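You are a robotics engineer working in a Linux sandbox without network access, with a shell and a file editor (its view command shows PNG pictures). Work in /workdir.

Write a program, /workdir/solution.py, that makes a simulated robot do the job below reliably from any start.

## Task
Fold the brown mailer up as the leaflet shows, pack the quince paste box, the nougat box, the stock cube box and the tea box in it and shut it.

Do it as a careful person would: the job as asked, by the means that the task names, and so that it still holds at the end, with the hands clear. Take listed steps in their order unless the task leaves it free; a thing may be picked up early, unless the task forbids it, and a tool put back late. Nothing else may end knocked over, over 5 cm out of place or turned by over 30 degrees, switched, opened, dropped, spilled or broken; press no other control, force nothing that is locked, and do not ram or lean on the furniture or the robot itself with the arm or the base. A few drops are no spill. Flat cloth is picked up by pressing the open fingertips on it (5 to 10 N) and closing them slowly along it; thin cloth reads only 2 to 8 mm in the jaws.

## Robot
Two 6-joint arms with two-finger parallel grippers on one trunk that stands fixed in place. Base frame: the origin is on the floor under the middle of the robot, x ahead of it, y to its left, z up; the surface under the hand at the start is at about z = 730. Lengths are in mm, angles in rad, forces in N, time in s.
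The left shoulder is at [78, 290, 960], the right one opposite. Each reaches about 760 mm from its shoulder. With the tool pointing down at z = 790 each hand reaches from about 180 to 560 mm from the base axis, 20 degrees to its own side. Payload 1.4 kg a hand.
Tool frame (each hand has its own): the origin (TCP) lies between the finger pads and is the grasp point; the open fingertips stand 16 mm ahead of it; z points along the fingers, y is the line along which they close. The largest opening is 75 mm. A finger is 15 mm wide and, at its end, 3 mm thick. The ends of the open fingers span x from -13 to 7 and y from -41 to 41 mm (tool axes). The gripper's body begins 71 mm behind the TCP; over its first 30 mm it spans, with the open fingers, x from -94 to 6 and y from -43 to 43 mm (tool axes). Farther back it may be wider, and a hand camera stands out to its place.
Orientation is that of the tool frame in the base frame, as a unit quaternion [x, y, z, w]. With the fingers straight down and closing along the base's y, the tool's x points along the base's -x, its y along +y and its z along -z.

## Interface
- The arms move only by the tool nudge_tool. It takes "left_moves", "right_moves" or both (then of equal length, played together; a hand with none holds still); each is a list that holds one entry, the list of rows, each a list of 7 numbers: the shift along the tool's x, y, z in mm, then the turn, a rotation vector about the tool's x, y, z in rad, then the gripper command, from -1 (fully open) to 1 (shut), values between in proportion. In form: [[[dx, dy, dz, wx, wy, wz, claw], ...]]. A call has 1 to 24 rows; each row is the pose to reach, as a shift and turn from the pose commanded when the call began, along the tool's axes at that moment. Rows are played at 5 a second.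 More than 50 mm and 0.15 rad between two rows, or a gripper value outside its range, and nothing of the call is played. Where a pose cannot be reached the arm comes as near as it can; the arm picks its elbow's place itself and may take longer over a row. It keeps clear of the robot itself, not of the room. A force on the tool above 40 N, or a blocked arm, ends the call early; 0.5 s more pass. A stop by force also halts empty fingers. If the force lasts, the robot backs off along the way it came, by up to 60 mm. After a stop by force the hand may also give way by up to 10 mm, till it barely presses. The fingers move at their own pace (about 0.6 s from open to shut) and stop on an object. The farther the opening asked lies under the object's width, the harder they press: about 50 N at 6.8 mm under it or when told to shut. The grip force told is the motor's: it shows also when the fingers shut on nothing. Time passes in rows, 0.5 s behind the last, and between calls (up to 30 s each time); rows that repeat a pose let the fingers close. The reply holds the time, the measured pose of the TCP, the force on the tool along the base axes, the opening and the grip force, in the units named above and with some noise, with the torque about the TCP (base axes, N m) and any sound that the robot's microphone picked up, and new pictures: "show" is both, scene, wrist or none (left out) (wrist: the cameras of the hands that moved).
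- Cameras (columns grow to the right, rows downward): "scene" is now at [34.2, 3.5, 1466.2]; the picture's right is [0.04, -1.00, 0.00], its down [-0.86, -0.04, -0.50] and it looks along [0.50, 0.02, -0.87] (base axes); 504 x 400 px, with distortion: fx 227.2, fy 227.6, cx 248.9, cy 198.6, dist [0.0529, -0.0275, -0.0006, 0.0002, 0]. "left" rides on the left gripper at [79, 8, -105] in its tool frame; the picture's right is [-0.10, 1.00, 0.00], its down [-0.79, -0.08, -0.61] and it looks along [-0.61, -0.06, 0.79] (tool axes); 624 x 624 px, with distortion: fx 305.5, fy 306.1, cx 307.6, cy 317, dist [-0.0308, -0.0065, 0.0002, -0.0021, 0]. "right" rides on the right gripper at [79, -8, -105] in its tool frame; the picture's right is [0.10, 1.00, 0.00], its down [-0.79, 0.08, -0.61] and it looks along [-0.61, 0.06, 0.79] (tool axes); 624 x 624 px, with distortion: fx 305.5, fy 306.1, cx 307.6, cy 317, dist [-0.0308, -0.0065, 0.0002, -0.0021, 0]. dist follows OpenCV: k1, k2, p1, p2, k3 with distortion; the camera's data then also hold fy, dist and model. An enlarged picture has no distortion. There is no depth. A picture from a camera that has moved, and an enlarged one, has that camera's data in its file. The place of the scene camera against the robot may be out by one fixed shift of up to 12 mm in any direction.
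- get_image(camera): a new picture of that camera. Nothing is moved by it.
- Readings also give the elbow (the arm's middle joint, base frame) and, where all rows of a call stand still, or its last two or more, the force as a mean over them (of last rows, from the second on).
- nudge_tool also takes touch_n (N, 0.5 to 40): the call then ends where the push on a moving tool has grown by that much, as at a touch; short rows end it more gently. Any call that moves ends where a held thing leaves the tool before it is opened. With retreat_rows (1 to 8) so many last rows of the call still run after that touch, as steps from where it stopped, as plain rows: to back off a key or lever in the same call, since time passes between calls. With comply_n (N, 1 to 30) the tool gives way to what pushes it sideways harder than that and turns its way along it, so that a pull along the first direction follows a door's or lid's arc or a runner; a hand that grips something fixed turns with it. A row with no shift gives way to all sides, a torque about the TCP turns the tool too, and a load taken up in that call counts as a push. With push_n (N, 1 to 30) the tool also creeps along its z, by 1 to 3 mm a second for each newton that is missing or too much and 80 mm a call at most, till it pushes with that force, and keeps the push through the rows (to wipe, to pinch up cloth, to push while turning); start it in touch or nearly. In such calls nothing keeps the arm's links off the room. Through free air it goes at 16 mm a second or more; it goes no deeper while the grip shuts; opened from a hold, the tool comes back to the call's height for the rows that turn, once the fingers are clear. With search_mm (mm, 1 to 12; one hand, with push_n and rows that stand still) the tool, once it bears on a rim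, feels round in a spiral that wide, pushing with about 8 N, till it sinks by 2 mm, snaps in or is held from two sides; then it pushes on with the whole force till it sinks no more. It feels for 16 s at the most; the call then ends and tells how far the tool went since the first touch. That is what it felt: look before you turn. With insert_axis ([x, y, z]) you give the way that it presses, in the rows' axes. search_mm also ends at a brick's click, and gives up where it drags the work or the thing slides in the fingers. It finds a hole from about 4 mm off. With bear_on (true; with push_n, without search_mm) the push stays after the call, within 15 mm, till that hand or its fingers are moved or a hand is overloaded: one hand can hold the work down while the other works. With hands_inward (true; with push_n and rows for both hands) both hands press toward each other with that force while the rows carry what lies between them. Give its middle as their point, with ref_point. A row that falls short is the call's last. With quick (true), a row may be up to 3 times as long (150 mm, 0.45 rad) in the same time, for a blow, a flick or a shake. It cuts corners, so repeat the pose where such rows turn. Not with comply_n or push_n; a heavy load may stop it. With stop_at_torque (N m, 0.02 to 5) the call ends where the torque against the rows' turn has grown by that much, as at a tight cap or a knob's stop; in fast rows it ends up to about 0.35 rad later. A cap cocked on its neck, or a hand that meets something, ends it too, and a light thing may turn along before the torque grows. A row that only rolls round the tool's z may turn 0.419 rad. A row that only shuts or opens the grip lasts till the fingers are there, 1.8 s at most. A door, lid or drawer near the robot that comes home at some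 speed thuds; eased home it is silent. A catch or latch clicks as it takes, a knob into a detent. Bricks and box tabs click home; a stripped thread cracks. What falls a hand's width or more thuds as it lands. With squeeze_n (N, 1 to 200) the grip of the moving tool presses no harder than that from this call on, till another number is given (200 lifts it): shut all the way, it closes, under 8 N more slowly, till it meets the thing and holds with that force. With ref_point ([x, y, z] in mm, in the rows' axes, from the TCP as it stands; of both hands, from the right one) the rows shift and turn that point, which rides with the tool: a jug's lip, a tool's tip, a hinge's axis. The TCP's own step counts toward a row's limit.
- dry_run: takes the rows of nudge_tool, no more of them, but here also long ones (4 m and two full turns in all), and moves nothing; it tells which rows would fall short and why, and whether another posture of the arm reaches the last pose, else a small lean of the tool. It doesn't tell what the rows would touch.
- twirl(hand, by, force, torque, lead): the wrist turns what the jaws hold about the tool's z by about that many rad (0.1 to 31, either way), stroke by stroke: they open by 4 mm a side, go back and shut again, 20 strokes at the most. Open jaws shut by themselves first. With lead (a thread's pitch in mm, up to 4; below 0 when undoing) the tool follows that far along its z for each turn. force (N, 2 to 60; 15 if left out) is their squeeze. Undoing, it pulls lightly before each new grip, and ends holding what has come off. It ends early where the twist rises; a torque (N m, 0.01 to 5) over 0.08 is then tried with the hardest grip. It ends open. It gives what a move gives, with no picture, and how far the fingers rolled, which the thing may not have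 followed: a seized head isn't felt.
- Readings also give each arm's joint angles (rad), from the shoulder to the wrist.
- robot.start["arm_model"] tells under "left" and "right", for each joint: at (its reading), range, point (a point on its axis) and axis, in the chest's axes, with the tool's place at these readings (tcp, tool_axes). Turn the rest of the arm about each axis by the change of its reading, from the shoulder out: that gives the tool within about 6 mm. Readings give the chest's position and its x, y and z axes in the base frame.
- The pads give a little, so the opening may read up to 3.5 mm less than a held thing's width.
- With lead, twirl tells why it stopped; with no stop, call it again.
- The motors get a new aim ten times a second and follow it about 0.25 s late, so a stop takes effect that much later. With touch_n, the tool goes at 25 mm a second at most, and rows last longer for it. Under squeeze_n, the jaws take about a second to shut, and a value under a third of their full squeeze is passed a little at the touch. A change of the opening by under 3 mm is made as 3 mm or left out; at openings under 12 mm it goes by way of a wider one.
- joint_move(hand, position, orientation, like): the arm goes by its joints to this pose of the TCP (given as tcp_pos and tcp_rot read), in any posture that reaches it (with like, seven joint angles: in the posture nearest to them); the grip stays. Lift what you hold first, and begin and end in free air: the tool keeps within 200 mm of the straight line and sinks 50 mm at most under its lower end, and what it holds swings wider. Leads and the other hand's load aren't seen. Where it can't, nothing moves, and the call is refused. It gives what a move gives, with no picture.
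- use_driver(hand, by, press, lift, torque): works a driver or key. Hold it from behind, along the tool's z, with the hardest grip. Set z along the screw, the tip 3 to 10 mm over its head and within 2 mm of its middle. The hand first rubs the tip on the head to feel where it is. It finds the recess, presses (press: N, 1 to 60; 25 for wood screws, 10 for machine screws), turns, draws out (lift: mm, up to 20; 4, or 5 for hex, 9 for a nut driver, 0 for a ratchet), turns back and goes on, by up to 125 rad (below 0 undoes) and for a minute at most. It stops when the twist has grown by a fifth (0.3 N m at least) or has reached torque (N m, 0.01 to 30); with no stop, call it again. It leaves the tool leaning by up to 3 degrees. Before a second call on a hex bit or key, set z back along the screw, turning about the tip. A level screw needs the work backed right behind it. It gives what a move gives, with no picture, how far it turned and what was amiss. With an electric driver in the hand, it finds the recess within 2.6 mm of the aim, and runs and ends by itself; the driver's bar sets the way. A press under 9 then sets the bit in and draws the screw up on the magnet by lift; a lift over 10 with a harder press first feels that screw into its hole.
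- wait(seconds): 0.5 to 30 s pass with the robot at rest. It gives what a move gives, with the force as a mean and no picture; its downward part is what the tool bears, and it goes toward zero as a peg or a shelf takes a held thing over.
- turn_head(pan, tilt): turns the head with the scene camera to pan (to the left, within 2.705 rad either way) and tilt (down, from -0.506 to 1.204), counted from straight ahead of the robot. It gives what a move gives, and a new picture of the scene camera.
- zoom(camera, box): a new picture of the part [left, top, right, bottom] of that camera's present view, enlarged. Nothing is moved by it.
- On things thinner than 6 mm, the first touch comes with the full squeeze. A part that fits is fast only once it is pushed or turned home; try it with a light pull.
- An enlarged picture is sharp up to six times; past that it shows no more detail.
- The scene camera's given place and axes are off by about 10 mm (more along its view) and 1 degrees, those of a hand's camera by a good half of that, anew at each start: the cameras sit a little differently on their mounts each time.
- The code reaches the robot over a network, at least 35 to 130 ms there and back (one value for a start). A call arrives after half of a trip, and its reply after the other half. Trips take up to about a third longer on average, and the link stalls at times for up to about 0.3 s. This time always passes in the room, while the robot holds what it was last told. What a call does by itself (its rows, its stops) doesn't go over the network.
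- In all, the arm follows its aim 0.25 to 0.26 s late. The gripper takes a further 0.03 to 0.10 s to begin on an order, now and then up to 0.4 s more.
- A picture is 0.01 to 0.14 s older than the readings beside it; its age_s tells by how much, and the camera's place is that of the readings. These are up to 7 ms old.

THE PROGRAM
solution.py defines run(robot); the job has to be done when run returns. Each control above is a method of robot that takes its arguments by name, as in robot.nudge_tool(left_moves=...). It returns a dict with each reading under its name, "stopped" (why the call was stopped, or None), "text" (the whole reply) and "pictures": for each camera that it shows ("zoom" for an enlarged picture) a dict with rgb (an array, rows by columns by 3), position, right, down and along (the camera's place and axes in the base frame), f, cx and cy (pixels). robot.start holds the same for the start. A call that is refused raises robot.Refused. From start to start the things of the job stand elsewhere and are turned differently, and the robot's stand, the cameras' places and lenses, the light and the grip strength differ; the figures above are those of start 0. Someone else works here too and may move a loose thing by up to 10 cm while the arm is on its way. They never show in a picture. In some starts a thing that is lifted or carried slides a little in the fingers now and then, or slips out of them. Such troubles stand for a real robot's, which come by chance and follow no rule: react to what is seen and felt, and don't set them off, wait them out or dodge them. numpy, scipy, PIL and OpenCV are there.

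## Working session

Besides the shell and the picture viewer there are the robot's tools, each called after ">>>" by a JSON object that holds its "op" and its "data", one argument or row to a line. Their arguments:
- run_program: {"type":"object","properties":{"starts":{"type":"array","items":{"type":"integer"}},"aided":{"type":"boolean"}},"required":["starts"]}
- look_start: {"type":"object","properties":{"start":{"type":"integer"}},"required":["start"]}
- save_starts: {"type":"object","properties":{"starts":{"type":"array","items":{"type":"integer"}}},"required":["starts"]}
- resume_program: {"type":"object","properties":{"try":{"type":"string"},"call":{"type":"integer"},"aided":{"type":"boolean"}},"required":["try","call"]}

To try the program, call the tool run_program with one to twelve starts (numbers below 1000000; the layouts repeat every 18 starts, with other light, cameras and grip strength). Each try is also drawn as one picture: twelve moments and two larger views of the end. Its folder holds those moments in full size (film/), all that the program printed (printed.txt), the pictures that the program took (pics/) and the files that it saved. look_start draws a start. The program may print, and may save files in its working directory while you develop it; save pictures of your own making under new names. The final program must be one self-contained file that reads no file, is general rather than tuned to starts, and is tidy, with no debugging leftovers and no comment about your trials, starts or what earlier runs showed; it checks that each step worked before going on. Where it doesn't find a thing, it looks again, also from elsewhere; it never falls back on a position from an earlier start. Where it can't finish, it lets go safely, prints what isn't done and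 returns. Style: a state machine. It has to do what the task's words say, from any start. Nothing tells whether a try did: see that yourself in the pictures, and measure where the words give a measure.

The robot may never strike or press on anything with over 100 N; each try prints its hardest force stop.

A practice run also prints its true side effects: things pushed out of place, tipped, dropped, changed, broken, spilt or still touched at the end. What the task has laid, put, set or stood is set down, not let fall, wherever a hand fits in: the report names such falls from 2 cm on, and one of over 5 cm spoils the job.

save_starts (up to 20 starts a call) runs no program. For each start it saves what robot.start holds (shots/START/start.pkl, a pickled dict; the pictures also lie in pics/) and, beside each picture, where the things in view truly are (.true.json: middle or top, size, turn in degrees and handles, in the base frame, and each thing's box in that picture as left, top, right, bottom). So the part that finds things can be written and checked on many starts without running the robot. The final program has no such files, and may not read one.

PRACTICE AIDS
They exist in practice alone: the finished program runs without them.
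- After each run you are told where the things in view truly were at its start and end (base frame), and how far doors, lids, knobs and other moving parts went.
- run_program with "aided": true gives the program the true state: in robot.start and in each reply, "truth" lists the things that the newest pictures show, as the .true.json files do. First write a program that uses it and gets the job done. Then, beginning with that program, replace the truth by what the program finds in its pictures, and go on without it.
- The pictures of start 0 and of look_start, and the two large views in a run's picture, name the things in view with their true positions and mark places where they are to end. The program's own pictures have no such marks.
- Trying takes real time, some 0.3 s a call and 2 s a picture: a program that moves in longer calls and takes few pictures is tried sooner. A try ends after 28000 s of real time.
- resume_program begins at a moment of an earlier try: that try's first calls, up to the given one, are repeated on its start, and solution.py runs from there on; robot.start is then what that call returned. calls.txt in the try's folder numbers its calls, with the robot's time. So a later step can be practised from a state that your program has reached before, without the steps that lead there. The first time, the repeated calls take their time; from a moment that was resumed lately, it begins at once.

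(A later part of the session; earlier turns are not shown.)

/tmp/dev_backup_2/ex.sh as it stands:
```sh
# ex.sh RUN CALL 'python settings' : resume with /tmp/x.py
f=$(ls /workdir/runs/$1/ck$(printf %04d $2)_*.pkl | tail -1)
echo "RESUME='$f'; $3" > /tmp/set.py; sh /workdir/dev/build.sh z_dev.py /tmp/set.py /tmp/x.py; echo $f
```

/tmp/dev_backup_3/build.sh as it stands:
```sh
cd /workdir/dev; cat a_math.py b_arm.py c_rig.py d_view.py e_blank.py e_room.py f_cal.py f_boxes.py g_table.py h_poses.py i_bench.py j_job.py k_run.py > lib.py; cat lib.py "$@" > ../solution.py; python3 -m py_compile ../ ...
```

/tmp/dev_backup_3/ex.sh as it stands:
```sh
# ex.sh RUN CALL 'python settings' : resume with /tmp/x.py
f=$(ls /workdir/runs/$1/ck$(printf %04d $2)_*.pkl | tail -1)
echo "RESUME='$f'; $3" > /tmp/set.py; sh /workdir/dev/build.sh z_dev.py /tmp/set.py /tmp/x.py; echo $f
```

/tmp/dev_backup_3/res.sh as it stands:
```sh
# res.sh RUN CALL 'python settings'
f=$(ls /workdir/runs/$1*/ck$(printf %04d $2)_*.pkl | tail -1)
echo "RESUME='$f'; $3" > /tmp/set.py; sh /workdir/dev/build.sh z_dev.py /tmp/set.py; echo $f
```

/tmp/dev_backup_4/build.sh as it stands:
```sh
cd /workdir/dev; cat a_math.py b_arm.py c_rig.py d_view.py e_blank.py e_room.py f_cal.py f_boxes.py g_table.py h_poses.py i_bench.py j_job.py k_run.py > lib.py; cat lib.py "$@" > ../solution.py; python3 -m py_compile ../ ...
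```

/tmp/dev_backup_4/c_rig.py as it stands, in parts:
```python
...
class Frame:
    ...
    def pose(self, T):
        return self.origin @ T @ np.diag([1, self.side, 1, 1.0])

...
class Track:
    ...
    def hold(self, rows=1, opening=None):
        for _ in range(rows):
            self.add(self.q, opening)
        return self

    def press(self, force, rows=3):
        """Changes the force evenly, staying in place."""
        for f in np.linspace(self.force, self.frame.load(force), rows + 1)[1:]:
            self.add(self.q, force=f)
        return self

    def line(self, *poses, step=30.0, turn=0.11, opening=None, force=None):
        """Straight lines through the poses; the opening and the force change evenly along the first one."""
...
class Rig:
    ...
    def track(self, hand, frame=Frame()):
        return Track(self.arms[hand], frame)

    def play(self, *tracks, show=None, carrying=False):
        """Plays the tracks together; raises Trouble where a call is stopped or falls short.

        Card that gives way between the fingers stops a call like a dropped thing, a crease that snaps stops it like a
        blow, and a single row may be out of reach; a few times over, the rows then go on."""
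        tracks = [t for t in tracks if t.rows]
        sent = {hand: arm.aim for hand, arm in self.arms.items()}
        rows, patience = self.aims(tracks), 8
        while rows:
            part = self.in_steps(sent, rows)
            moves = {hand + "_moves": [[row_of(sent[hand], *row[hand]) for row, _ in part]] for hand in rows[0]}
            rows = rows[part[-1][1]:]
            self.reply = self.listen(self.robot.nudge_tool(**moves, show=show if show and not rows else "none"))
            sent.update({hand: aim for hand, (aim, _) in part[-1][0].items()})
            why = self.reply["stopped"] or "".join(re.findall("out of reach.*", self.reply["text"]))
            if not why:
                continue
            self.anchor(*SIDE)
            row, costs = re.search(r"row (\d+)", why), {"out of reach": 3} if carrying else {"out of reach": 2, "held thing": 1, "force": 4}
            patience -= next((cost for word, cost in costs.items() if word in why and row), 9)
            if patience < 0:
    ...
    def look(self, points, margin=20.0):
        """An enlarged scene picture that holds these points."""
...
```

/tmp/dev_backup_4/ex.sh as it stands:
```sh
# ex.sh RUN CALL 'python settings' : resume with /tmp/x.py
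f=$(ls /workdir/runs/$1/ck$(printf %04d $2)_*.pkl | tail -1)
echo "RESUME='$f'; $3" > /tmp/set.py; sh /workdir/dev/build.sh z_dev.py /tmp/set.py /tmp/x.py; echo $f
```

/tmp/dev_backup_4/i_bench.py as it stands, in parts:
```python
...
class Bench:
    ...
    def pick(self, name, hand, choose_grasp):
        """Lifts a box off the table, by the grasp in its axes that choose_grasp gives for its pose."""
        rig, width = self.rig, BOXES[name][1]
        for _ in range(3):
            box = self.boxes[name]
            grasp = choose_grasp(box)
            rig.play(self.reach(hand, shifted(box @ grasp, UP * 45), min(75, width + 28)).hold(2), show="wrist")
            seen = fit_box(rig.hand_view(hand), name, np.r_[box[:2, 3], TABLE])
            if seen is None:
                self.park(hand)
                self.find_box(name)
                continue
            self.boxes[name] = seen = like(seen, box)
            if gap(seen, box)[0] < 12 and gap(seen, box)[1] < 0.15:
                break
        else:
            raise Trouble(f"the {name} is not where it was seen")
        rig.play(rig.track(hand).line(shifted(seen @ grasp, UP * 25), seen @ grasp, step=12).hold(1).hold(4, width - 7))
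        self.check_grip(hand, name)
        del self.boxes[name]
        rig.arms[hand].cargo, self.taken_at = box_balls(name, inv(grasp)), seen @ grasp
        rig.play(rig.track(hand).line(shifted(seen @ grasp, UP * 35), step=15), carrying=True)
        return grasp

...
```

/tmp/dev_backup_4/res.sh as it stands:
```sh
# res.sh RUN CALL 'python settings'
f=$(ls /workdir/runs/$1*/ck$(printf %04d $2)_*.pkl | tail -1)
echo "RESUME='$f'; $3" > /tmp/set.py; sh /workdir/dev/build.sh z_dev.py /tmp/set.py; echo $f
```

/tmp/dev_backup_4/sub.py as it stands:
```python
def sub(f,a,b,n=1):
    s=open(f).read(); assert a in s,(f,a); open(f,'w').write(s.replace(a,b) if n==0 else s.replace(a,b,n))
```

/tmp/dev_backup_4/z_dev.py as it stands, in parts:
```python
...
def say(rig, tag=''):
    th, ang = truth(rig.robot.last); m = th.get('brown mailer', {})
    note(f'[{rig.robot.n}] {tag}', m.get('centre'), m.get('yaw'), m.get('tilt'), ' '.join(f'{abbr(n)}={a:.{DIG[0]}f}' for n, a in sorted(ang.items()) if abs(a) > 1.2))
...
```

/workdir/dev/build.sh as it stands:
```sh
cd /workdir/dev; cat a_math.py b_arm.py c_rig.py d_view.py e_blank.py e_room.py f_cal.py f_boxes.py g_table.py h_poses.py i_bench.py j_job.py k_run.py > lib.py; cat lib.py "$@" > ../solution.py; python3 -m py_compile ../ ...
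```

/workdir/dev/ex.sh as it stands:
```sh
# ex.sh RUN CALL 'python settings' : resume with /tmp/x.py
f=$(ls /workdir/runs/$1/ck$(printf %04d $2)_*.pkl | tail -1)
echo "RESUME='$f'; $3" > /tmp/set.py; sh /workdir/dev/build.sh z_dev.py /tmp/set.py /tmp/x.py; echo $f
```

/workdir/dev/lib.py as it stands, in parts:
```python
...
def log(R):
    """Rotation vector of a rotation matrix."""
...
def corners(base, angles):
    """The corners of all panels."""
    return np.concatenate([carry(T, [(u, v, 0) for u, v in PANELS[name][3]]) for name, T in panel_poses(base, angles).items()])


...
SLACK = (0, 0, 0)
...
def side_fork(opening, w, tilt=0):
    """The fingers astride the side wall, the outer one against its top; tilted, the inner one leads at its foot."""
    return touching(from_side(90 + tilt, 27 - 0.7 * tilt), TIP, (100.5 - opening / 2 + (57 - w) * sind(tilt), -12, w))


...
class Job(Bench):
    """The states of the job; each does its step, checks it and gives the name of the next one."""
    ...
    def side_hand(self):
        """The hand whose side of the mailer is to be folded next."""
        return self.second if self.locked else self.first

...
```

```bash
cd /workdir/dev; sed -i 's/\.hold(1)\.hold(4, width - 7))/.hold(1).hold(4, width - 3.5))/' i_bench.py; grep -c "width - 3.5" i_bench.py; for d in ../runs/13[578]_* ../runs/142_*; do echo -n "$(basename $d) "; grep -m1 -o "pinch_base.*w=2[0-9.]*/[0-9]*" $d/log.txt | sed 's/.*w=//' | tr '\n' ' '; grep -m1 "stand_side.*:15 " $d/log.txt | grep -o "w=0.0/[0-9]*" | tr '\n' ' '; grep -B12 -m1 "== roll_side" $d/log.txt | grep locate | tail -1 | cut -c1-190 | sed 's/^[^ ]* *locate//; s/share.*back/back/'; echo; done | grep .; sh res.sh 142_start86 176 "WATCH=('squeeze_side','roll_side'); FINE={'squeeze_side':4, 'roll_side':6};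 STOP='recover'"
```

```text
1
135_start27 2.2/56 w=0.0/41  [422.7  -6.9] turn -1.2 d=1.3 back=75 lid=3 | true [428.0, -8.0, 733.0] -91.0 2 front=88 Lbe=90 Lfe=90 Linner=3 Louter=90 Ltop=5
135_start31 
135_start33 2.2/50 w=0.0/39  [428.2 -10.5] turn -2.1 d=1.9 back=79 lid=2 | true [421.0, -11.0, 732.0] -93.0 1 front=86 Lbe=90 Lfe=90 Linner=3 Louter=90 Ltop=6
135_start34 2.1/60 w=0.0/41  [428.1  -7. ] turn -2.5 d=1.2 back=76 lid=2 | true [423.0, -10.0, 733.0] -92.0 2 front=87 Lbe=90 Lfe=90 Linner=4 Louter=90 Ltop=5
135_start35 
135_start41 2.1/51 w=0.0/35  [426.5 -11.9] turn -2.3 d=1.9 back=79 lid=2 | true [429.0, -9.0, 732.0] -93.0 1 front=86 Lbe=90 Lfe=91 Linner=4 Louter=90 Ltop=5
137_start49 2.5/51 w=0.0/40  [421.7  -9. ] turn -2.0 d=0.8 back=77 lid=2 | true [424.0, -13.0, 733.0] -92.0 2 front=87 Lbe=90 Lfe=90 Linner=3 Louter=90 Ltop=4
137_start53 2.2/54 w=0.0/39  [430.8  -8.7] turn -1.1 d=1.7 back=80 lid=1 | true [423.0, -3.0, 732.0] -91.0 1 front=87 Lbe=90 Lfe=91 Linner=4 Louter=90 Ltop=8
137_start57 2.1/54 w=0.0/42  [431.1 -10. ] turn -2.6 d=1.8 back=100 lid=-38 | true [432.0, -9.0, 732.0] -92.0 1 front=86 Lbe=91 Lfe=92 Linner=4 Louter=90 Ltop=7
137_start58 2.2/53 
137_start62 2.2/59 w=0.0/44  [425.2  -7.1] turn -1.0 d=1.6 back=78 lid=2 | true [429.0, -5.0, 733.0] -92.0 1 front=87 Lbe=90 Lfe=90 Linner=4 Louter=90 Ltop=6
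137_start64 2.2/52 w=0.0/37  [426.3  -8.5] turn -2.3 d=2.0 back=80 lid=1 | true [431.0, -9.0, 732.0] -92.0 1 front=86 Lbe=90 Lfe=90 Linner=4 Louter=90 Ltop=5
138_start72 2.2/50 w=0.0/39  [431.   -7.7] turn -1.7 d=1.6 back=79 lid=2 | true [436.0, -1.0, 732.0] -92.0 1 front=87 Lbe=90 Lfe=90 Linner=4 Louter=90 Ltop=5
138_start73 2.1/60 w=0.0/43  [431.  10.] turn 2.8 d=0.9 back=80 lid=2 | true [429.0, 10.0, 732.0] -87.0 1 front=86 Rbe=90 Rfe=90 Rinner=3 Router=90 Rtop=6
138_start74 2.2/50 w=0.0/38  [428.1   6.4] turn 1.9 d=1.4 back=79 lid=2 | true [429.0, 2.0, 732.0] -88.0 1 front=87 Rbe=90 Rfe=90 Rinner=4 Router=90 Rtop=5
138_start76 2.2/53 w=0.0/38  [431.6  -8. ] turn -1.8 d=1.4 back=79 lid=1 | true [425.0, -9.0, 732.0] -93.0 1 front=87 Lbe=90 Lfe=91 Linner=3 Louter=90 Ltop=6
138_start78 2.2/54 w=0.0/42  [428.5   9.2] turn 1.8 d=1.1 back=80 lid=1 | true [426.0, 4.0, 732.0] -89.0 1 front=86 Rbe=90 Rfe=90 Rinner=3 Router=90 Rtop=6
138_start79 2.2/50 w=0.0/38  [425.4   5.3] turn 0.9 d=1.2 back=75 lid=3 | true [432.0, 4.0, 733.0] -89.0 2 front=87 Rbe=90 Rfe=90 Rinner=4 Router=90 Rtop=5
142_start75 2.2/54 w=0.0/37  [428.6  -9.3] turn -2.3 d=1.7 back=81 lid=1 | true [429.0, -9.0, 732.0] -93.0 0 front=86 Lbe=90 Lfe=90 Linner=4 Louter=90 Ltop=6
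142_start77 2.3/52 w=0.0/40  [429.6  -9.2] turn -1.9 d=1.7 back=79 lid=2 | true [431.0, -6.0, 732.0] -92.0 1 front=87 Lbe=90 Lfe=90 Linner=3 Louter=90 Ltop=6
142_start83 2.3/53 w=0.0/37  [424.8  10.4] turn 2.2 d=0.7 back=77 lid=2 | true [427.0, 9.0, 733.0] -88.0 2 front=88 Rbe=90 Rfe=90 Rinner=4 Router=90 Rtop=5
142_start84 2.2/58 w=0.0/44  [430.1   5.1] turn 1.3 d=0.4 back=76 lid=2 | true [429.0, 8.0, 733.0] -88.0 2 front=88 Rbe=90 Rfe=90 Rinner=4 Router=90 Rtop=5
142_start86 2.2/57 w=0.0/43  [420.4   8.9] turn 0.9 d=1.4 back=76 lid=2 | true [426.0, 6.0, 733.0] -89.0 2 front=87 Rbe=90 Rfe=90 Rinner=3 Router=90 Rtop=5
142_start91 2.2/60 w=0.0/44  [428.5   8.8] turn 2.0 d=0.6 back=78 lid=2 | true [427.0, 9.0, 733.0] -87.0 1 front=87 Rbe=90 Rfe=90 Rinner=3 Router=90 Rtop=6
/workdir/runs/142_start86/ck0176_roll_side.pkl
```

>>> {"op": "resume_program", "data": {
  "try": "142_start86",
  "call": 176,
  "aided": true
}}

```text
start 86: the program ran to its end; ended at 582 s after 173 calls; force stops 0; side effects: ob tea broken; ob tea is still touched; picture: runs/143_start86/film.png
truly, at the start (base frame, mm): brown mailer middle [448.0, 68.0, 731.0], turned -90.0 degrees; quince paste box middle [609.0, 252.0, 739.0], turned -175.0 degrees; brown mailer inside top [452.0, 68.0, 733.0], turned -90.0 degrees; nougat box middle [464.0, -359.0, 739.0], turned -113.0 degrees; stock cube box middle [495.0, 337.0, 739.0], turned 114.0 degrees; tea box middle [554.0, -218.0, 739.0], turned 103.0 degrees; brown mailer right front ear middle [364.0, -52.0, 731.0], turned to -0.0 degrees (shut 90.0, open 0.0); brown mailer front wall middle [363.0, 68.0, 731.0], turned to 0.0 degrees (shut 90.0, open 0.0); brown mailer right wall top middle [448.0, -91.0, 731.0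], turned to 0.0 degrees (shut 90.0, open 0.0); brown mailer right outer wall middle [448.0, -59.0, 731.0], turned to -0.0 degrees (shut 90.0, open 0.0); brown mailer right inner wall middle [448.0, -122.0, 731.0], turned to 0.0 degrees (shut 90.0, open 0.0); brown mailer left inner wall middle [448.0, 258.0, 731.0], turned to 0.0 degrees (shut 90.0, open 0.0); brown mailer right back ear middle [532.0, -52.0, 731.0], turned to 0.0 degrees (shut 90.0, open 0.0); brown mailer left front ear middle [365.0, 188.0, 731.0], turned to -0.0 degrees (shut 90.0, open 0.0); brown mailer left wall top middle [448.0, 227.0, 731.0], turned to 0.0 degrees (shut 90.0, open 0.0); brown mailer back wall middle [533.0, 68.0, 731.0], turned to -0.0 degrees (shut 90.0, open 0.0)
truly, at the end (base frame, mm): brown mailer middle [430.0, -1.0, 731.0], turned -64.0 degrees; quince paste box middle [420.0, 34.0, 742.0], turned -154.0 degrees; brown mailer inside top [433.0, 1.0, 733.0], turned -64.0 degrees; nougat box middle [486.0, -439.0, 739.0], turned 179.0 degrees; stock cube box middle [478.0, 434.0, 739.0], turned -1.0 degrees; tea box middle [352.0, -437.0, 739.0], turned -2.0 degrees; brown mailer right outer wall middle [473.0, -89.0, 760.0], turned to 89.5 degrees (shut 90.0, open 0.0); brown mailer right wall top middle [472.0, -86.0, 788.0], turned to 92.3 degrees (shut 90.0, open 0.0); brown mailer right inner wall middle [470.0, -83.0, 760.0], turned to 87.0 degrees (shut 90.0, open 0.0); brown mailer left lid wing middle [435.0, 122.0, 844.0], turned to -1.1 degrees (shut 90.0, open 0.0); brown mailer front wall middle [379.0, -26.0, 760.0], turned to 89.2 degrees (shut 90.0, open 0.0); brown mailer right lid wing middle [530.0, -72.0, 844.0], turned to -1.0 degrees (shut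 90.0, open 0.0); brown mailer left wall top middle [388.0, 84.0, 788.0], turned to 93.7 degrees (shut 90.0, open 0.0); brown mailer left outer wall middle [386.0, 87.0, 760.0], turned to 89.5 degrees (shut 90.0, open 0.0); brown mailer left inner wall middle [389.0, 81.0, 760.0], turned to 85.6 degrees (shut 90.0, open 0.0)
truly, parts that move: brown mailer right front ear turns from 90 (shut) to 0 (open) degrees: -0 at the start, -0 to 99.9 on the way, 89.5 at the end; brown mailer front wall turns from 90 (shut) to 0 (open) degrees: 0 at the start, -3.1 to 120.6 on the way, 89.2 at the end; brown mailer right wall top turns from 90 (shut) to 0 (open) degrees: 0 at the start, -0.1 to 92.8 on the way, 92.3 at the end; brown mailer right outer wall turns from 90 (shut) to 0 (open) degrees: -0 at the start, -2.5 to 90.8 on the way, 89.5 at the end; brown mailer right inner wall turns from 90 (shut) to 0 (open) degrees: 0 at the start, -0.1 to 111.5 on the way, 87 at the end; brown mailer left inner wall turns from 90 (shut) to 0 (open) degrees: 0 at the start, 0 to 98.9 on the way, 85.6 at the end; brown mailer right back ear turns from 90 (shut) to 0 (open) degrees: 0 at the start, 0 to 95 on the way, 89.5 at the end; brown mailer left front ear turns from 90 (shut) to 0 (open) degrees: -0 at the start, -0 to 93.8 on the way, 89.5 at the end
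!! 347 pack the tea box is not between the fingers pack:1940,pick:1423,check_grip:1447
pack: the tea box is not between the fingers
```

```bash
cd /workdir/dev; d=$(ls -d ../runs/*_start86 | tail -1); echo $d; grep -v agree $d/log.txt | sed 's/l:0 w=2[^r]*//; s/L[a-z]*=[-0-9]* //g' | cut -c1-170 | head -70
```

```text
../runs/143_start86
== roll_side call 176 t=0 cpu=0
[177]   straddle_side r:6 w=23.2/0 lag=[-6 -3 -4] F=[ 2 -1  4]
[178]   watch [426.0, 8.0, 733.0] -89.0 1 front=87 Rbe=94 Rfe=100 Rinner=11 Router=91 Rtop=56
[179]   straddle_side r:6 w=36.3/1 lag=[ 0 -3 -8] F=[1 0 7]
[180]   watch [426.0, 8.0, 732.0] -89.0 0 front=86 Rbe=90 Rfe=89 Rinner=51 Router=88 Rtop=81
[181]   straddle_side r:6 w=33.5/1 lag=[  2 -13 -17] F=[ 0 -1  2]
[182]   watch [426.0, 8.0, 732.0] -89.0 0 front=86 Rbe=89 Rfe=89 Rinner=68 Router=88 Rtop=83
[183]   straddle_side r:6 w=30.7/1 lag=[  2 -13 -12] F=[ 0 -1  2]
[184]   watch [426.0, 8.0, 732.0] -89.0 0 back=83 front=86 Rbe=89 Rfe=89 Rinner=70 Router=88 Rtop=83
== squeeze_side call 184 t=348 cpu=1
[185]   squeeze_side r:4 w=23.2/2 lag=[  0 -10  -3] F=[ 1 -1  1]
[186]   watch [426.0, 8.0, 731.0] -89.0 0 front=86 Rbe=91 Rfe=90 Rinner=78 Router=90 Rtop=84
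[187]   squeeze_side r:4 w=22.3/1 lag=[-2 -6  1] F=[ 1 -3  2]
[188]   watch [427.0, 9.0, 732.0] -89.0 0 front=86 Rbe=89 Rfe=89 Rinner=92 Router=89 Rtop=74
[189]   squeeze_side r:4 w=17.4/7 lag=[-2 -4  1] F=[-1  0  2]
[190]   watch [427.0, 9.0, 732.0] -89.0 0 front=86 Rbe=91 Rfe=93 Rinner=99 Router=90 Rtop=72
   <191> stopped in row 2 (right hand): the held thing left the tool; the commanded pose is now the measured one
[194]   squeeze_side r:4 w=15.8/1 lag=[-2 -4  0] F=[-1  1  1]
[195]   watch [427.0, 9.0, 732.0] -89.0 0 front=86 Rbe=89 Rfe=90 Rinner=104 Router=90 Rtop=71
[196]   squeeze_side r:4 w=11.5/4 lag=[-3 -3  0] F=[-1  0  1]
[197]   watch [427.0, 10.0, 732.0] -89.0 0 front=86 Rbe=90 Rfe=90 Rinner=112 Router=90 Rtop=68
[198]   squeeze_side r:4 w=12.4/11 lag=[ 9 -9 -1] F=[-13  -1   8]
[199]   watch [425.0, 3.0, 731.0] -89.0 0 front=86 Rbe=90 Rfe=90 Rinner=109 Router=90 Rtop=71
[200]   squeeze_side r:4 w=12.4/9 lag=[ 10 -11  -7] F=[-11  -3  14]
[201]   watch [425.0, 3.0, 731.0] -89.0 0 front=86 Rbe=90 Rfe=90 Rinner=101 Router=90 Rtop=80
   <202> heard: click, click
[202]   squeeze_side r:4 w=12.4/9 lag=[ 10 -11 -20] F=[-12  -1  12]
[203]   watch [425.0, 3.0, 731.0] -89.0 0 back=86 front=86 Rbe=90 Rfe=90 Rinner=100 Router=90 Rtop=80
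[204]   squeeze_side r:4 w=12.1/7 lag=[  6  -7 -18] F=[-1 -2 -1]
[205]   watch [425.0, 3.0, 732.0] -89.0 0 back=86 front=86 Rbe=90 Rfe=90 Rinner=100 Router=90 Rtop=80
[206]   squeeze_side r:1 w=11.5/6 lag=[  1  -6 -14] F=[ 2 -1 -6]
[207]   watch [425.0, 3.0, 734.0] -89.0 1 back=86 front=87 Rbe=90 Rfe=90 Rinner=100 Router=90 Rtop=80
[208]   squeeze_side r:4 w=30.4/0 lag=[3 0 1] F=[-3  3  0]
[209]   watch [424.0, 4.0, 733.0] -90.0 1 front=87 Rbe=90 Rfe=90 Rinner=100 Router=90 Rtop=80
[210]   squeeze_side r:1 w=30.4/0 lag=[ 4  0 -1] F=[-2  3 -2]
[211]   watch [424.0, 4.0, 733.0] -90.0 1 front=87 Rbe=90 Rfe=90 Rinner=100 Router=90 Rtop=80
[212]   park r:4 w=74.7/0 lag=[ 2  1 -4] F=[-1  0 -2]
[213]   watch [424.0, 4.0, 732.0] -90.0 1 back=87 front=87 Rtop=80
[214]   park r:4 w=74.7/0 lag=[2 1 1] F=[ 0 -2  0]
[215]   watch [424.0, 4.0, 732.0] -90.0 0 back=87 front=87 Rfe=90
[216]   park r:4 w=74.7/0 lag=[ 3  3 -1] F=[ 1  1 -2]
[217]   watch [423.0, 4.0, 732.0] -90.0 0 back=87 front=87 Rfe=90
[218]   park r:2 w=74.7/0 lag=[ 3  1 -2] F=[ 1  0 -2]
[219]   watch [423.0, 5.0, 732.0] -90.0 0 back=87 front=87 Rfe=90
[221]   locate [417.8   6.9] turn 0.4 d=0.3 share=0.97 right outer=89 back=87 lid=1 | true [423.0, 5.0, 732.0] -90.0 0 back=87 front=87 Rfe=90
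[222]   locate [417.6   6.3] turn 0.3 d=0.6 share=0.96 back=86 lid=2 | true [423.0, 5.0, 732.0] -90.0 0 back=87 front=87 Rfe=90
== lock_side call 222 t=375 cpu=3
[223]   approach r:14 w=0.0/44 lag=[ 1 -5  0] F=[ 0 -2  1]
[224]   lock_side r:4 w=0.0/44 lag=[ 1 -4  0] F=[0 0 1]
[225]   lock_side r:8 w=0.0/44 lag=[ 0 -3  0] F=[ 0 -2  8]
[226]   lock_side r:12 w=0.0/44 lag=[ 0  1 -3] F=[ 0  0 -2]
[227]   lock_side r:4 w=0.0/44 lag=[0 4 3] F=[0 0 1]
[228]   lock_side r:8 w=0.0/44 lag=[ 0 -4  0] F=[ 1 -1 10]
[229]   lock_side r:12 w=0.0/44 lag=[ 3  0 -2] F=[ 1  1 -1]
[230]   lock_side r:4 w=0.0/44 lag=[ 4  0 -2] F=[ 1 -2  0]
[231]   lock_side r:8 w=0.0/44 lag=[-2 -3 -1] F=[ 2 -1 10]
[232]   lock_side r:12 w=0.0/44 lag=[ 1 -1 -5] F=[-1  0 -2]
[233]   lock_side r:4 w=0.0/44 lag=[0 2 1] F=[ 2 -2  1]
[234]   lock_side r:8 w=0.0/43 lag=[ -2 -12 -14] F=[-1  0  1]
[235]   lock_side r:4 w=0.0/44 lag=[-3 -2 -2] F=[ 1 -1  0]
[236]   park r:14 w=75.0/0 lag=[ 1 -1 -1] F=[-2 -2 -2]
[238]   locate [416.7   8.1] turn 0.5 d=0.2 share=0.98 right outer=89 back=87 lid=1 | true [422.0, 6.0, 732.0] -90.0 0 back=88 front=87 Rfe=90
[239]   let_go l:7 w=30.1/0 lag=[ 2 -2 -2] F=[ 1  2 -1]
[240]   park l:19 w=74.7/0 lag=[ 1 -3  1] F=[ 1 -1  1]
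[241]   locate [416.9   7.6] turn 0.6 d=0.5 share=0.91 back=88 lid=0 | true [422.0, 6.0, 731.0] -90.0 0 Rfe=90 Router=90 Rtop=93
== ears call 241 t=417 cpu=5
[242]   approach r:19 w=40.0/0 lag=[-1  2  3] F=[ 0 -1  1]
[243]   locate [416.4   7.6] turn 0.4 d=0.6 share=0.91 back=88 lid=-1 | true [422.0, 6.0, 731.0] -90.0 0 back=88 front=87 Rbe=90 Rfe=90 Rinner=86 Router=90 Rtop=93
[244]   take_hold r:11 w=2.2/57 lag=[0 0 0] F=[0 1 1]
[245]   take_hold r:1 w=2.2/57 lag=[ 1 -1 -1] F=[ 1 -3  2]
```

```bash
cd /workdir/dev; for r in 142_start75 142_start84 142_start86; do echo $r; grep -v agree ../runs/$r/log.txt | sed -n '/== roll_side/,/== recover/p' | head -21 | sed -E 's/[lr]:0 w=2\.[0-9]\/[0-9]* /H/; s/the commanded pose.*//' | cut -c1-150; done
```

```text
142_start75
== roll_side call 129 t=276 cpu=15
[130]   straddle_side l:24 w=30.5/0 lag=[ -5 -13 -13] F=[1 1 1] Hlag=[ 1 -3 -3] F=[ 0 -1 12]
== squeeze_side call 130 t=282 cpu=15
[131]   squeeze_side l:4 w=24.3/2 lag=[ -3 -10  -4] F=[-2 -3  0] Hlag=[ 1 -2 -3] F=[-1 -2 13]
[132]   squeeze_side l:4 w=21.9/10 lag=[ 2 -7 -1] F=[-2 -2  1] Hlag=[ 1 -2 -3] F=[-1  0 12]
   <133> stopped in row 4 (left hand): the held thing left the tool; 
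[136]   squeeze_side l:4 w=19.2/1 lag=[ 1 -4  0] F=[ 0 -1  2] Hlag=[ 2 -2 -2] F=[-2  1 12]
[137]   squeeze_side l:4 w=15.1/4 lag=[ 1 -3  0] F=[1 1 1] Hlag=[ 2 -1 -3] F=[-2 -1 12]
   <138> stopped in row 2 (left hand): the held thing left the tool; 
[141]   squeeze_side l:4 w=11.6/3 lag=[ 1 -3  0] F=[2 0 0] Hlag=[ 3  0 -3] F=[-3  0 13]
[142]   squeeze_side l:17 w=10.3/44 lag=[-3 -5  1] F=[-6 -3  2] Hlag=[-3  0 -3] F=[-2  0 13]
[143]   squeeze_side l:4 w=19.2/0 lag=[-3 -2  2] F=[-2 -2  1] Hlag=[-3  0 -3] F=[-3  0 11]
[144]   squeeze_side l:4 w=16.5/0 lag=[-3 -2  2] F=[-1 -1  0] Hlag=[-3  0 -3] F=[-2 -1 11]
[145]   squeeze_side l:4 w=11.9/7 lag=[-3 -1  2] F=[-1  1  1] Hlag=[-2  0 -3] F=[-1  1 12]
[146]   squeeze_side l:17 w=10.3/42 lag=[-6 -2  2] F=[-6 -1  2] Hlag=[-5  1 -3] F=[ 0  0 10]
[147]   squeeze_side l:5 w=30.2/0 lag=[-2  0 -2] F=[ 2  3 -1] Hlag=[-5  1 -3] F=[-2  1 10]
[148]   park l:14 w=74.8/0 lag=[ 0 -1 -1] F=[-1  1 -1] Hlag=[-5  1 -3] F=[-1  1 12]
[150]   locate [432.1  -2.3] turn -2.5 d=0.5 share=0.88 left outer=52 back=82 lid=2 | true [432.0, -3.0, 732.0] -93.0 0 back=83 front=86 Lfe=85 Rbe=-6
!! squeeze_side Trouble('the left side wall has sprung back') squeeze_side:1863
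[151] FAIL [432.0, -3.0, 732.0] -93.0 0 back=83 front=86 Lfe=85 Rbe=-65
== recover call 151 t=314 cpu=17
142_start84
== roll_side call 139 t=284 cpu=15
[140]   straddle_side Hlag=[-1 -2 -1] F=[-1 -1 14] r:24 w=30.5/0 lag=[  0 -12 -11] F=[-1 -1  2]
== squeeze_side call 140 t=290 cpu=15
[141]   squeeze_side Hlag=[-1 -2 -1] F=[ 0 -1 14] r:4 w=23.3/2 lag=[  0 -11  -2] F=[ 2 -3  0]
   <142> stopped in row 4 (right hand): the held thing left the tool; 
[145]   squeeze_side Hlag=[-2  0 -1] F=[ 2  0 11] r:4 w=22.1/1 lag=[-2 -6  1] F=[ 1 -3  0]
[146]   squeeze_side Hlag=[-2 -1 -1] F=[ 0 -1 12] r:4 w=17.3/7 lag=[-2 -5  1] F=[-2  0  2]
   <147> stopped in row 2 (right hand): the held thing left the tool; 
[150]   squeeze_side Hlag=[-1  1 -1] F=[ 2  0 12] r:4 w=16.1/2 lag=[-2 -5  0] F=[0 0 1]
[151]   squeeze_side Hlag=[-1  1 -1] F=[ 2  0 12] r:4 w=11.5/3 lag=[-2 -4  0] F=[0 0 0]
[152]   squeeze_side Hlag=[ 4  2 -1] F=[ 1 -2 11] r:17 w=10.1/44 lag=[ 2 -6 -1] F=[ 6 -1  2]
[153]   squeeze_side Hlag=[ 4  2 -1] F=[ 3  1 11] r:4 w=19.2/0 lag=[ 3 -4  1] F=[0 0 0]
[154]   squeeze_side Hlag=[ 4  2 -1] F=[ 2  2 11] r:4 w=16.3/0 lag=[ 3 -4  1] F=[0 1 0]
[155]   squeeze_side Hlag=[ 3  2 -1] F=[ 2  1 11] r:4 w=12.0/8 lag=[ 2 -4  1] F=[-1  1  0]
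[156]   squeeze_side Hlag=[ 6  3 -1] F=[ 0  1 10] r:17 w=10.1/44 lag=[ 5 -4  1] F=[6 0 1]
[157]   squeeze_side Hlag=[ 6  3 -2] F=[ 3  0 11] r:5 w=30.2/0 lag=[ 1 -2 -1] F=[-2  3 -1]
[158]   park Hlag=[ 6  3 -2] F=[ 1  1 10] r:14 w=74.9/0 lag=[ 1 -2  0] F=[-2 -2 -2]
[160]   locate [433.3  -3.6] turn -0.1 d=0.1 share=0.96 right outer=52 back=81 lid=1 | true [432.0, -1.0, 732.0] -89.0 0 back=82 front=86 Lbe=-54 Rfe=
!! squeeze_side Trouble('the right side wall has sprung back') squeeze_side:1863
[161] FAIL [432.0, -1.0, 732.0] -89.0 0 back=82 front=86 Lbe=-54 Rfe=85
== recover call 161 t=322 cpu=17
142_start86
== roll_side call 176 t=340 cpu=18
[177]   straddle_side Hlag=[-3 -4 -5] F=[ 1 -1 12] r:24 w=30.4/0 lag=[  1 -13 -10] F=[0 0 2]
== squeeze_side call 177 t=346 cpu=18
[178]   squeeze_side Hlag=[-3 -4 -5] F=[ 1  0 13] r:4 w=23.6/2 lag=[  0 -11  -3] F=[ 3 -5  1]
[179]   squeeze_side Hlag=[-3 -4 -5] F=[ 1  0 12] r:4 w=20.8/1 lag=[ 0 -9  0] F=[ 2 -5  2]
[180]   squeeze_side Hlag=[-3 -4 -5] F=[ 1 -1 13] r:4 w=18.3/3 lag=[-1 -8  0] F=[ 0 -3  2]
   <181> stopped in row 2 (right hand): the held thing left the tool; 
[184]   squeeze_side Hlag=[-1 -5 -5] F=[-4 -1 14] r:4 w=14.9/3 lag=[-1 -8  0] F=[-2  0  1]
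   <185> stopped in row 2 (right hand): the held thing left the tool; 
[188]   squeeze_side Hlag=[-2 -4 -5] F=[ 4  3 12] r:4 w=12.1/3 lag=[-1 -7  0] F=[-1 -1  0]
[189]   squeeze_side Hlag=[ 3 -4 -4] F=[ 2  2 11] r:17 w=12.7/4 lag=[  3  -7 -16] F=[ 1  1 -5]
[190]   squeeze_side Hlag=[ 3 -4 -4] F=[ 2  2 11] r:4 w=18.6/0 lag=[ 3 -5 -7] F=[ 1  1 -1]
[191]   squeeze_side Hlag=[ 2 -4 -4] F=[ 4  3 10] r:4 w=15.8/1 lag=[ 4 -5 -7] F=[-1  2 -2]
[192]   squeeze_side Hlag=[ 2 -4 -4] F=[ 2  2 12] r:4 w=13.3/3 lag=[ 4 -4 -7] F=[-2  2  0]
   <193> stopped in row 21 (right hand): the held thing left the tool; 
[196]   squeeze_side Hlag=[-1 -6 -4] F=[ 1  0 11] r:17 w=11.5/2 lag=[-1 -4 -1] F=[-1  2 -1]
[197]   squeeze_side Hlag=[-1 -6 -4] F=[ 2  0 12] r:5 w=30.4/0 lag=[ 3 -2 -4] F=[-3  4  0]
[198]   park Hlag=[-2 -6 -4] F=[ 3  0 12] r:14 w=74.7/0 lag=[ 2 -1  0] F=[-1 -1 -2]
[200]   locate [416.4   7.7] turn 0.9 d=0.3 share=0.95 right outer=50 back=80 lid=2 | true [421.0, 5.0, 733.0] -90.0 1 back=81 front=88 Lbe=-62 Louter
!! squeeze_side Trouble('the right side wall has sprung back') squeeze_side:1863
[201] FAIL [421.0, 5.0, 733.0] -90.0 1 back=81 front=88 Lbe=-62 Louter=2 Rfe=85
```

```bash
cd /workdir/dev; grep -rn "squeeze_n" --include=*.py . /tmp/dev_backup_* 2>/dev/null | cut -c1-220 | head; grep -l "squeeze_n" ../runs/*/solution.py 2>/dev/null | head -20; ls ../runs/142_start84 | grep -v "^[kv][0-9]\|^ck"
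```

```text
../runs/082_start11/solution.py
../runs/083_start11/solution.py
../runs/084_start11/solution.py
../runs/085_start11/solution.py
../runs/089_start11/solution.py
calls.txt
film
film.png
log.txt
pics
printed.txt
solution.py
```

```bash
cd /workdir/runs; for r in 082 083 084 085 089; do echo "== $r"; grep -n "squeeze_n" ${r}_start11/solution.py | cut -c1-200; done; for r in 083 085 089; do echo "== $r"; grep -v agree ${r}_start11/log.txt | grep -E "squeeze|heard|stopped|watch" | sed -E 's/[lr]:0 w=2\.[0-9]\/[0-9]* lag=\[[^]]*\] F=\[[^]]*\]//; s/the commanded pose.*//' | cut -c1-150 | head -24; done
```

```text
== 082
1981:    rig.play(self.track(hand).line(side_fork(16, 25)).hold(1, 0).line(side_fork(10, 24), step=2).hold(5), squeeze_n=9); tell('shut')
1984:    rig.play(self.track(hand).press(SLACK).hold(3, 40).line(side_fork(40, 90)), squeeze_n=200); tell('out')
== 083
1987:    rig.play(self.track(hand).line(side_fork(16, 25)).hold(1, 0).line(side_fork(10, 24), step=2).hold(5), squeeze_n=12); tell('shut')
1990:    rig.play(self.track(hand).press(SLACK).hold(3, 30).line(side_fork(30, 75)), squeeze_n=200); tell('out')
== 084
1981:    rig.play(self.track(hand).line(side_fork(22, 26), opening=22, force=SLACK).line(side_fork(16, 25)).hold(1, 0).line(side_fork(10, 25), step=2).hold(5), squeeze_n=22); tell('shut')
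1986:            rig.play(self.track(hand).hold(4), squeeze_n=S); tell(f'S{S}')
1987:    rig.play(self.track(hand).press(SLACK).hold(3, 30).line(side_fork(30, 75)), squeeze_n=200); tell('out')
== 085
1982:    rig.play(self.track(hand).line(side_fork(16, 25)).hold(1, 0).line(side_fork(10, 24), step=2).hold(5), squeeze_n=9); tell('shut')
1988:    rig.play(self.track(hand).press(SLACK).hold(3, 40).line(side_fork(40, 90)), squeeze_n=200); tell('out')
== 089
1983:    rig.play(self.track(hand).hold(1, 0).line(side_fork(13, 17, 5), step=2).hold(6), squeeze_n=13); tell('shut')
1987:    rig.play(self.track(hand).press(SLACK).hold(3, 30).line(side_fork(26, 75)), squeeze_n=200); tell('out')
== 083
== 085
== 089
```

```bash
cd /workdir/dev; cat > /tmp/e.py <<'E'
from sub import sub
sub('c_rig.py', 'def play(self, *tracks, show=None, carrying=False):', 'def play(self, *tracks, show=None, carrying=False, **options):')
sub('c_rig.py', 'nudge_tool(**moves, show=', 'nudge_tool(**moves, **options, show=')
E
PYTHONPATH=. python3 /tmp/e.py; cat > /tmp/x.py <<'E'
def squeeze_side(self):
    rig, hand = self.rig, self.side_hand()
    def tell(tag): rig.look(corners(self.base, self.angles), 40); say(rig, tag)
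    rig.clicks = 0
    rig.play(self.track(hand).line(side_fork(25, 27, 4), opening=25, force=SLACK, step=8).hold(2))
    rig.play(self.track(hand).hold(1, 0).line(side_fork(13, W, TILT), step=2).hold(5), squeeze_n=S); tell('shut')
    for push, down in STROKES:
        if rig.clicks < 2:
            rig.play(self.track(hand).press((push, 0, 0)).press((push, 1.5, -10), 2).press((push, 3.3, -down), 8).hold(1).press(SLACK)); tell('stroke')
    rig.play(self.track(hand).hold(3, 30).line(side_fork(26, 75)), squeeze_n=200); tell('out')
    raise KeyboardInterrupt
Job.squeeze_side = squeeze_side
E
cat > sq.sh <<'E'
d=$(ls -dt /workdir/runs/*_start* | head -1); echo $d; grep -v agree $d/log.txt | sed -E 's/[lr]:0 w=2\.[0-9]\/[0-9]* lag=\[[^]]*\] F=\[[^]]*\]//; s/the commanded pose.*//; s/ (front|back|[LR][bf]e|lid)=[-0-9.]*//g; s/squeeze_side//' | cut -c1-130
E
sh ex.sh 142_start86 177 "WATCH=(); S=16; W=24; TILT=7; STROKES=((13,23),(16,28))"
```

```text
/workdir/runs/142_start86/ck0177_squeeze_side.pkl
```

>>> {"op": "resume_program", "data": {
  "try": "142_start86",
  "call": 177,
  "aided": true
}}

```text
start 86: the program ran to its end; ended at 357 s after 8 calls; force stops 0; side effects: ob tea broken; ob box front is still touched; picture: runs/144_start86/film.png
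truly, at the start (base frame, mm): brown mailer middle [448.0, 68.0, 731.0], turned -90.0 degrees; quince paste box middle [609.0, 252.0, 739.0], turned -175.0 degrees; brown mailer inside top [452.0, 68.0, 733.0], turned -90.0 degrees; nougat box middle [464.0, -359.0, 739.0], turned -113.0 degrees; stock cube box middle [495.0, 337.0, 739.0], turned 114.0 degrees; tea box middle [554.0, -218.0, 739.0], turned 103.0 degrees; brown mailer right front ear middle [364.0, -52.0, 731.0], turned to -0.0 degrees (shut 90.0, open 0.0); brown mailer front wall middle [363.0, 68.0, 731.0], turned to 0.0 degrees (shut 90.0, open 0.0); brown mailer right wall top middle [448.0, -91.0, 731.0], turned to 0.0 degrees (shut 90.0, open 0.0); brown mailer right outer wall middle [448.0, -59.0, 731.0], turned to -0.0 degrees (shut 90.0, open 0.0); brown mailer right inner wall middle [448.0, -122.0, 731.0], turned to 0.0 degrees (shut 90.0, open 0.0); brown mailer left inner wall middle [448.0, 258.0, 731.0], turned to 0.0 degrees (shut 90.0, open 0.0); brown mailer right back ear middle [532.0, -52.0, 731.0], turned to 0.0 degrees (shut 90.0, open 0.0); brown mailer left front ear middle [365.0, 188.0, 731.0], turned to -0.0 degrees (shut 90.0, open 0.0); brown mailer left wall top middle [448.0, 227.0, 731.0], turned to 0.0 degrees (shut 90.0, open 0.0); brown mailer back wall middle [533.0, 68.0, 731.0], turned to -0.0 degrees (shut 90.0, open 0.0)
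truly, at the end (base frame, mm): brown mailer middle [425.0, 3.0, 732.0], turned -90.0 degrees; quince paste box middle [362.0, 434.0, 739.0], turned 179.0 degrees; brown mailer inside top [429.0, 3.0, 733.0], turned -90.0 degrees; tea box middle [352.0, -438.0, 739.0], turned -1.0 degrees; brown mailer right wall top middle [425.0, -93.0, 790.0], turned to 78.2 degrees (shut 90.0, open 0.0); brown mailer right inner wall middle [425.0, -89.0, 762.0], turned to 101.0 degrees (shut 90.0, open 0.0); brown mailer left front ear middle [367.0, 122.0, 759.0], turned to 0.0 degrees (shut 90.0, open 0.0); brown mailer right front ear middle [392.0, -93.0, 760.0], turned to 89.5 degrees (shut 90.0, open 0.0); brown mailer right outer wall middle [425.0, -96.0, 760.0], turned to 89.6 degrees (shut 90.0, open 0.0); brown mailer front wall middle [367.0, 3.0, 760.0], turned to 86.3 degrees (shut 90.0, open 0.0); brown mailer right back ear middle [458.0, -92.0, 760.0], turned to 89.5 degrees (shut 90.0, open 0.0); brown mailer right lid wing middle [489.0, -105.0, 845.0], turned to -1.2 degrees (shut 90.0, open 0.0); brown mailer left outer wall middle [425.0, 130.0, 732.0], turned to 0.6 degrees (shut 90.0, open 0.0); brown mailer lid middle [488.0, 3.0, 844.0], turned to -1.0 degrees (shut 90.0, open 0.0); brown mailer left wall top middle [425.0, 161.0, 732.0], turned to 0.2 degrees (shut 90.0, open 0.0); brown mailer back wall middle [483.0, 3.0, 760.0], turned to 87.1 degrees (shut 90.0, open 0.0)
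truly, parts that move: brown mailer right front ear turns from 90 (shut) to 0 (open) degrees: -0 at the start, -0 to 90 on the way, 89.5 at the end; brown mailer front wall turns from 90 (shut) to 0 (open) degrees: 0 at the start, 0 to 87.4 on the way, 86.3 at the end; brown mailer right wall top turns from 90 (shut) to 0 (open) degrees: 0 at the start, 0 to 79.4 on the way, 78.2 at the end; brown mailer right outer wall turns from 90 (shut) to 0 (open) degrees: -0 at the start, -0 to 90.4 on the way, 89.6 at the end; brown mailer right inner wall turns from 90 (shut) to 0 (open) degrees: 0 at the start, 0 to 111.4 on the way, 101 at the end; brown mailer left inner wall turns from 90 (shut) to 0 (open) degrees: 0 at the start, 0 to 0 on the way, 0 at the end; brown mailer right back ear turns from 90 (shut) to 0 (open) degrees: 0 at the start, 0 to 90.1 on the way, 89.5 at the end; brown mailer left front ear turns from 90 (shut) to 0 (open) degrees: -0 at the start, -0 to -0 on the way, 0 at the end
```

```bash
cd /workdir/dev; sh sq.sh
```

```text
/workdir/runs/144_start86
[178]     r:4 w=23.6/2 lag=[  0 -10  -3] F=[ 1 -3  0]
[179]     r:10 w=10.8/10 lag=[-2 -6  1] F=[ 1 -5  1]
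[180] shut [427.0, 9.0, 732.0] -88.0 0 Rinner=111 Router=90 Rtop=68
   <181> heard: click, click
[181]     r:17 w=11.5/13 lag=[ 1 -7 -6] F=[ 3  0 -2]
[182] stroke [428.0, 3.0, 732.0] -89.0 0 Rinner=101 Router=90 Rtop=79
[183]     r:5 w=30.4/0 lag=[ 0 -1 -3] F=[-2  4  0]
[184] out [425.0, 3.0, 732.0] -90.0 0 Rinner=101 Router=90 Rtop=78
[185] END [425.0, 3.0, 732.0] -90.0 0 Rinner=101 Router=90 Rtop=78
time 356.6
```

```bash
cd /workdir/dev; sh ex.sh 142_start84 140 "WATCH=(); S=16; W=24; TILT=7; STROKES=((13,23),(16,28))"
```

```text
/workdir/runs/142_start84/ck0140_squeeze_side.pkl
```

>>> {"op": "resume_program", "data": {
  "try": "142_start84",
  "call": 140,
  "aided": true
}}

```text
start 84: the program ran to its end; ended at 306 s after 10 calls; force stops 0; side effects: ob box front is still touched; picture: runs/145_start84/film.png
truly, at the start (base frame, mm): brown mailer middle [519.0, 24.0, 732.0], turned 49.0 degrees; quince paste box middle [614.0, 389.0, 739.0], turned 148.0 degrees; brown mailer inside top [516.0, 26.0, 733.0], turned 49.0 degrees; nougat box middle [420.0, -191.0, 739.0], turned -179.0 degrees; stock cube box middle [472.0, 487.0, 739.0], turned 33.0 degrees; tea box middle [624.0, -183.0, 739.0], turned -166.0 degrees; brown mailer tuck flap middle [332.0, 187.0, 731.0], turned to 0.0 degrees (shut 90.0, open 0.0); brown mailer lid middle [392.0, 134.0, 732.0], turned to 0.0 degrees (shut 90.0, open 0.0); brown mailer left lid wing middle [321.0, 53.0, 732.0], turned to 0.0 degrees (shut 90.0, open 0.0); brown mailer back wall middle [455.0, 79.0, 732.0], turned to -0.0 degrees (shut 90.0, open 0.0); brown mailer right lid wing middle [462.0, 216.0, 732.0], turned to 0.0 degrees (shut 90.0, open 0.0); brown mailer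 left back ear middle [378.0, -12.0, 732.0], turned to 0.0 degrees (shut 90.0, open 0.0); brown mailer right back ear middle [535.0, 169.0, 732.0], turned to 0.0 degrees (shut 90.0, open 0.0); brown mailer left outer wall middle [436.0, -72.0, 732.0], turned to 0.0 degrees (shut 90.0, open 0.0); brown mailer left wall top middle [415.0, -96.0, 732.0], turned to 0.0 degrees (shut 90.0, open 0.0); brown mailer left inner wall middle [394.0, -120.0, 732.0], turned to 0.0 degrees (shut 90.0, open 0.0)
truly, at the end (base frame, mm): brown mailer middle [430.0, -9.0, 735.0], turned -89.0 degrees; quince paste box middle [346.0, 439.0, 739.0], turned -179.0 degrees; brown mailer inside top [434.0, -9.0, 737.0], turned -89.0 degrees; nougat box middle [490.0, -437.0, 739.0], turned -179.0 degrees; stock cube box middle [472.0, 487.0, 739.0], turned 33.0 degrees; tea box middle [358.0, -436.0, 739.0], turned -179.0 degrees; brown mailer right wall top middle [428.0, -103.0, 793.0], turned to 80.9 degrees (shut 90.0, open 0.0); brown mailer right inner wall middle [429.0, -100.0, 765.0], turned to 98.2 degrees (shut 90.0, open 0.0); brown mailer right outer wall middle [430.0, -107.0, 764.0], turned to 89.6 degrees (shut 90.0, open 0.0); brown mailer left front ear middle [371.0, 111.0, 758.0], turned to 0.0 degrees (shut 90.0, open 0.0); brown mailer front wall middle [372.0, -9.0, 760.0], turned to 89.0 degrees (shut 90.0, open 0.0); brown mailer right front ear middle [398.0, -104.0, 761.0], turned to 89.5 degrees (shut 90.0, open 0.0); brown mailer right back ear middle [462.0, -103.0, 765.0], turned to 89.5 degrees (shut 90.0, open 0.0); brown mailer right lid wing middle [486.0, -115.0, 851.0], turned to -1.2 degrees (shut 90.0, open 0.0); brown mailer left outer wall middle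 [429.0, 118.0, 735.0], turned to 1.3 degrees (shut 90.0, open 0.0); brown mailer lid middle [485.0, -7.0, 850.0], turned to -0.6 degrees (shut 90.0, open 0.0)
truly, parts that move: brown mailer tuck flap turns from 90 (shut) to 0 (open) degrees: 0 at the start, 0 to 0 on the way, -0 at the end; brown mailer lid turns from 90 (shut) to 0 (open) degrees: 0 at the start, -0.9 to 3.8 on the way, -0.6 at the end; brown mailer left lid wing turns from 90 (shut) to 0 (open) degrees: 0 at the start, 0 to 0.2 on the way, 0.2 at the end; brown mailer back wall turns from 90 (shut) to 0 (open) degrees: -0 at the start, -0 to 139.3 on the way, 83.7 at the end; brown mailer right lid wing turns from 90 (shut) to 0 (open) degrees: 0 at the start, -1.2 to 0.1 on the way, -1.2 at the end; brown mailer left back ear turns from 90 (shut) to 0 (open) degrees: 0 at the start, -97.1 to 0.3 on the way, -59.7 at the end; brown mailer right back ear turns from 90 (shut) to 0 (open) degrees: 0 at the start, 0 to 91.5 on the way, 89.5 at the end; brown mailer left outer wall turns from 90 (shut) to 0 (open) degrees: 0 at the start, -7.1 to 2.7 on the way, 1.3 at the end
```

```bash
cd /workdir/dev; sh sq.sh; sh ex.sh 142_start75 130 "WATCH=(); S=16; W=24; TILT=7; STROKES=((13,23),(16,28))"
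```

```text
/workdir/runs/145_start84
[141]     r:4 w=23.5/2 lag=[  0 -11  -2] F=[ 2 -3  1]
[142]     r:10 w=20.6/10 lag=[-7 -7  1] F=[ 1 -4  3]
[143] shut [431.0, 9.0, 732.0] -87.0 0 Rinner=82 Router=90 Rtop=82
[144]     r:17 w=12.2/16 lag=[  8  -9 -12] F=[ 4  1 -3]
[145] stroke [432.0, -5.0, 734.0] -88.0 1 Louter=2 Rinner=102 Router=90 Rtop=78
   <146> heard: click, click
[146]     r:17 w=12.7/13 lag=[ 12 -10 -13] F=[ 3  0 -4]
[147] stroke [432.0, -9.0, 734.0] -89.0 1 Rinner=101 Router=90 Rtop=80
[148]     r:5 w=29.8/0 lag=[ 5 -1 -2] F=[-2  4 -2]
[149] out [430.0, -9.0, 735.0] -89.0 3 Louter=1 Rinner=98 Router=90 Rtop=81
[150] END [430.0, -9.0, 735.0] -89.0 3 Louter=1 Rinner=98 Router=90 Rtop=81
time 306.1
/workdir/runs/142_start75/ck0130_squeeze_side.pkl
```

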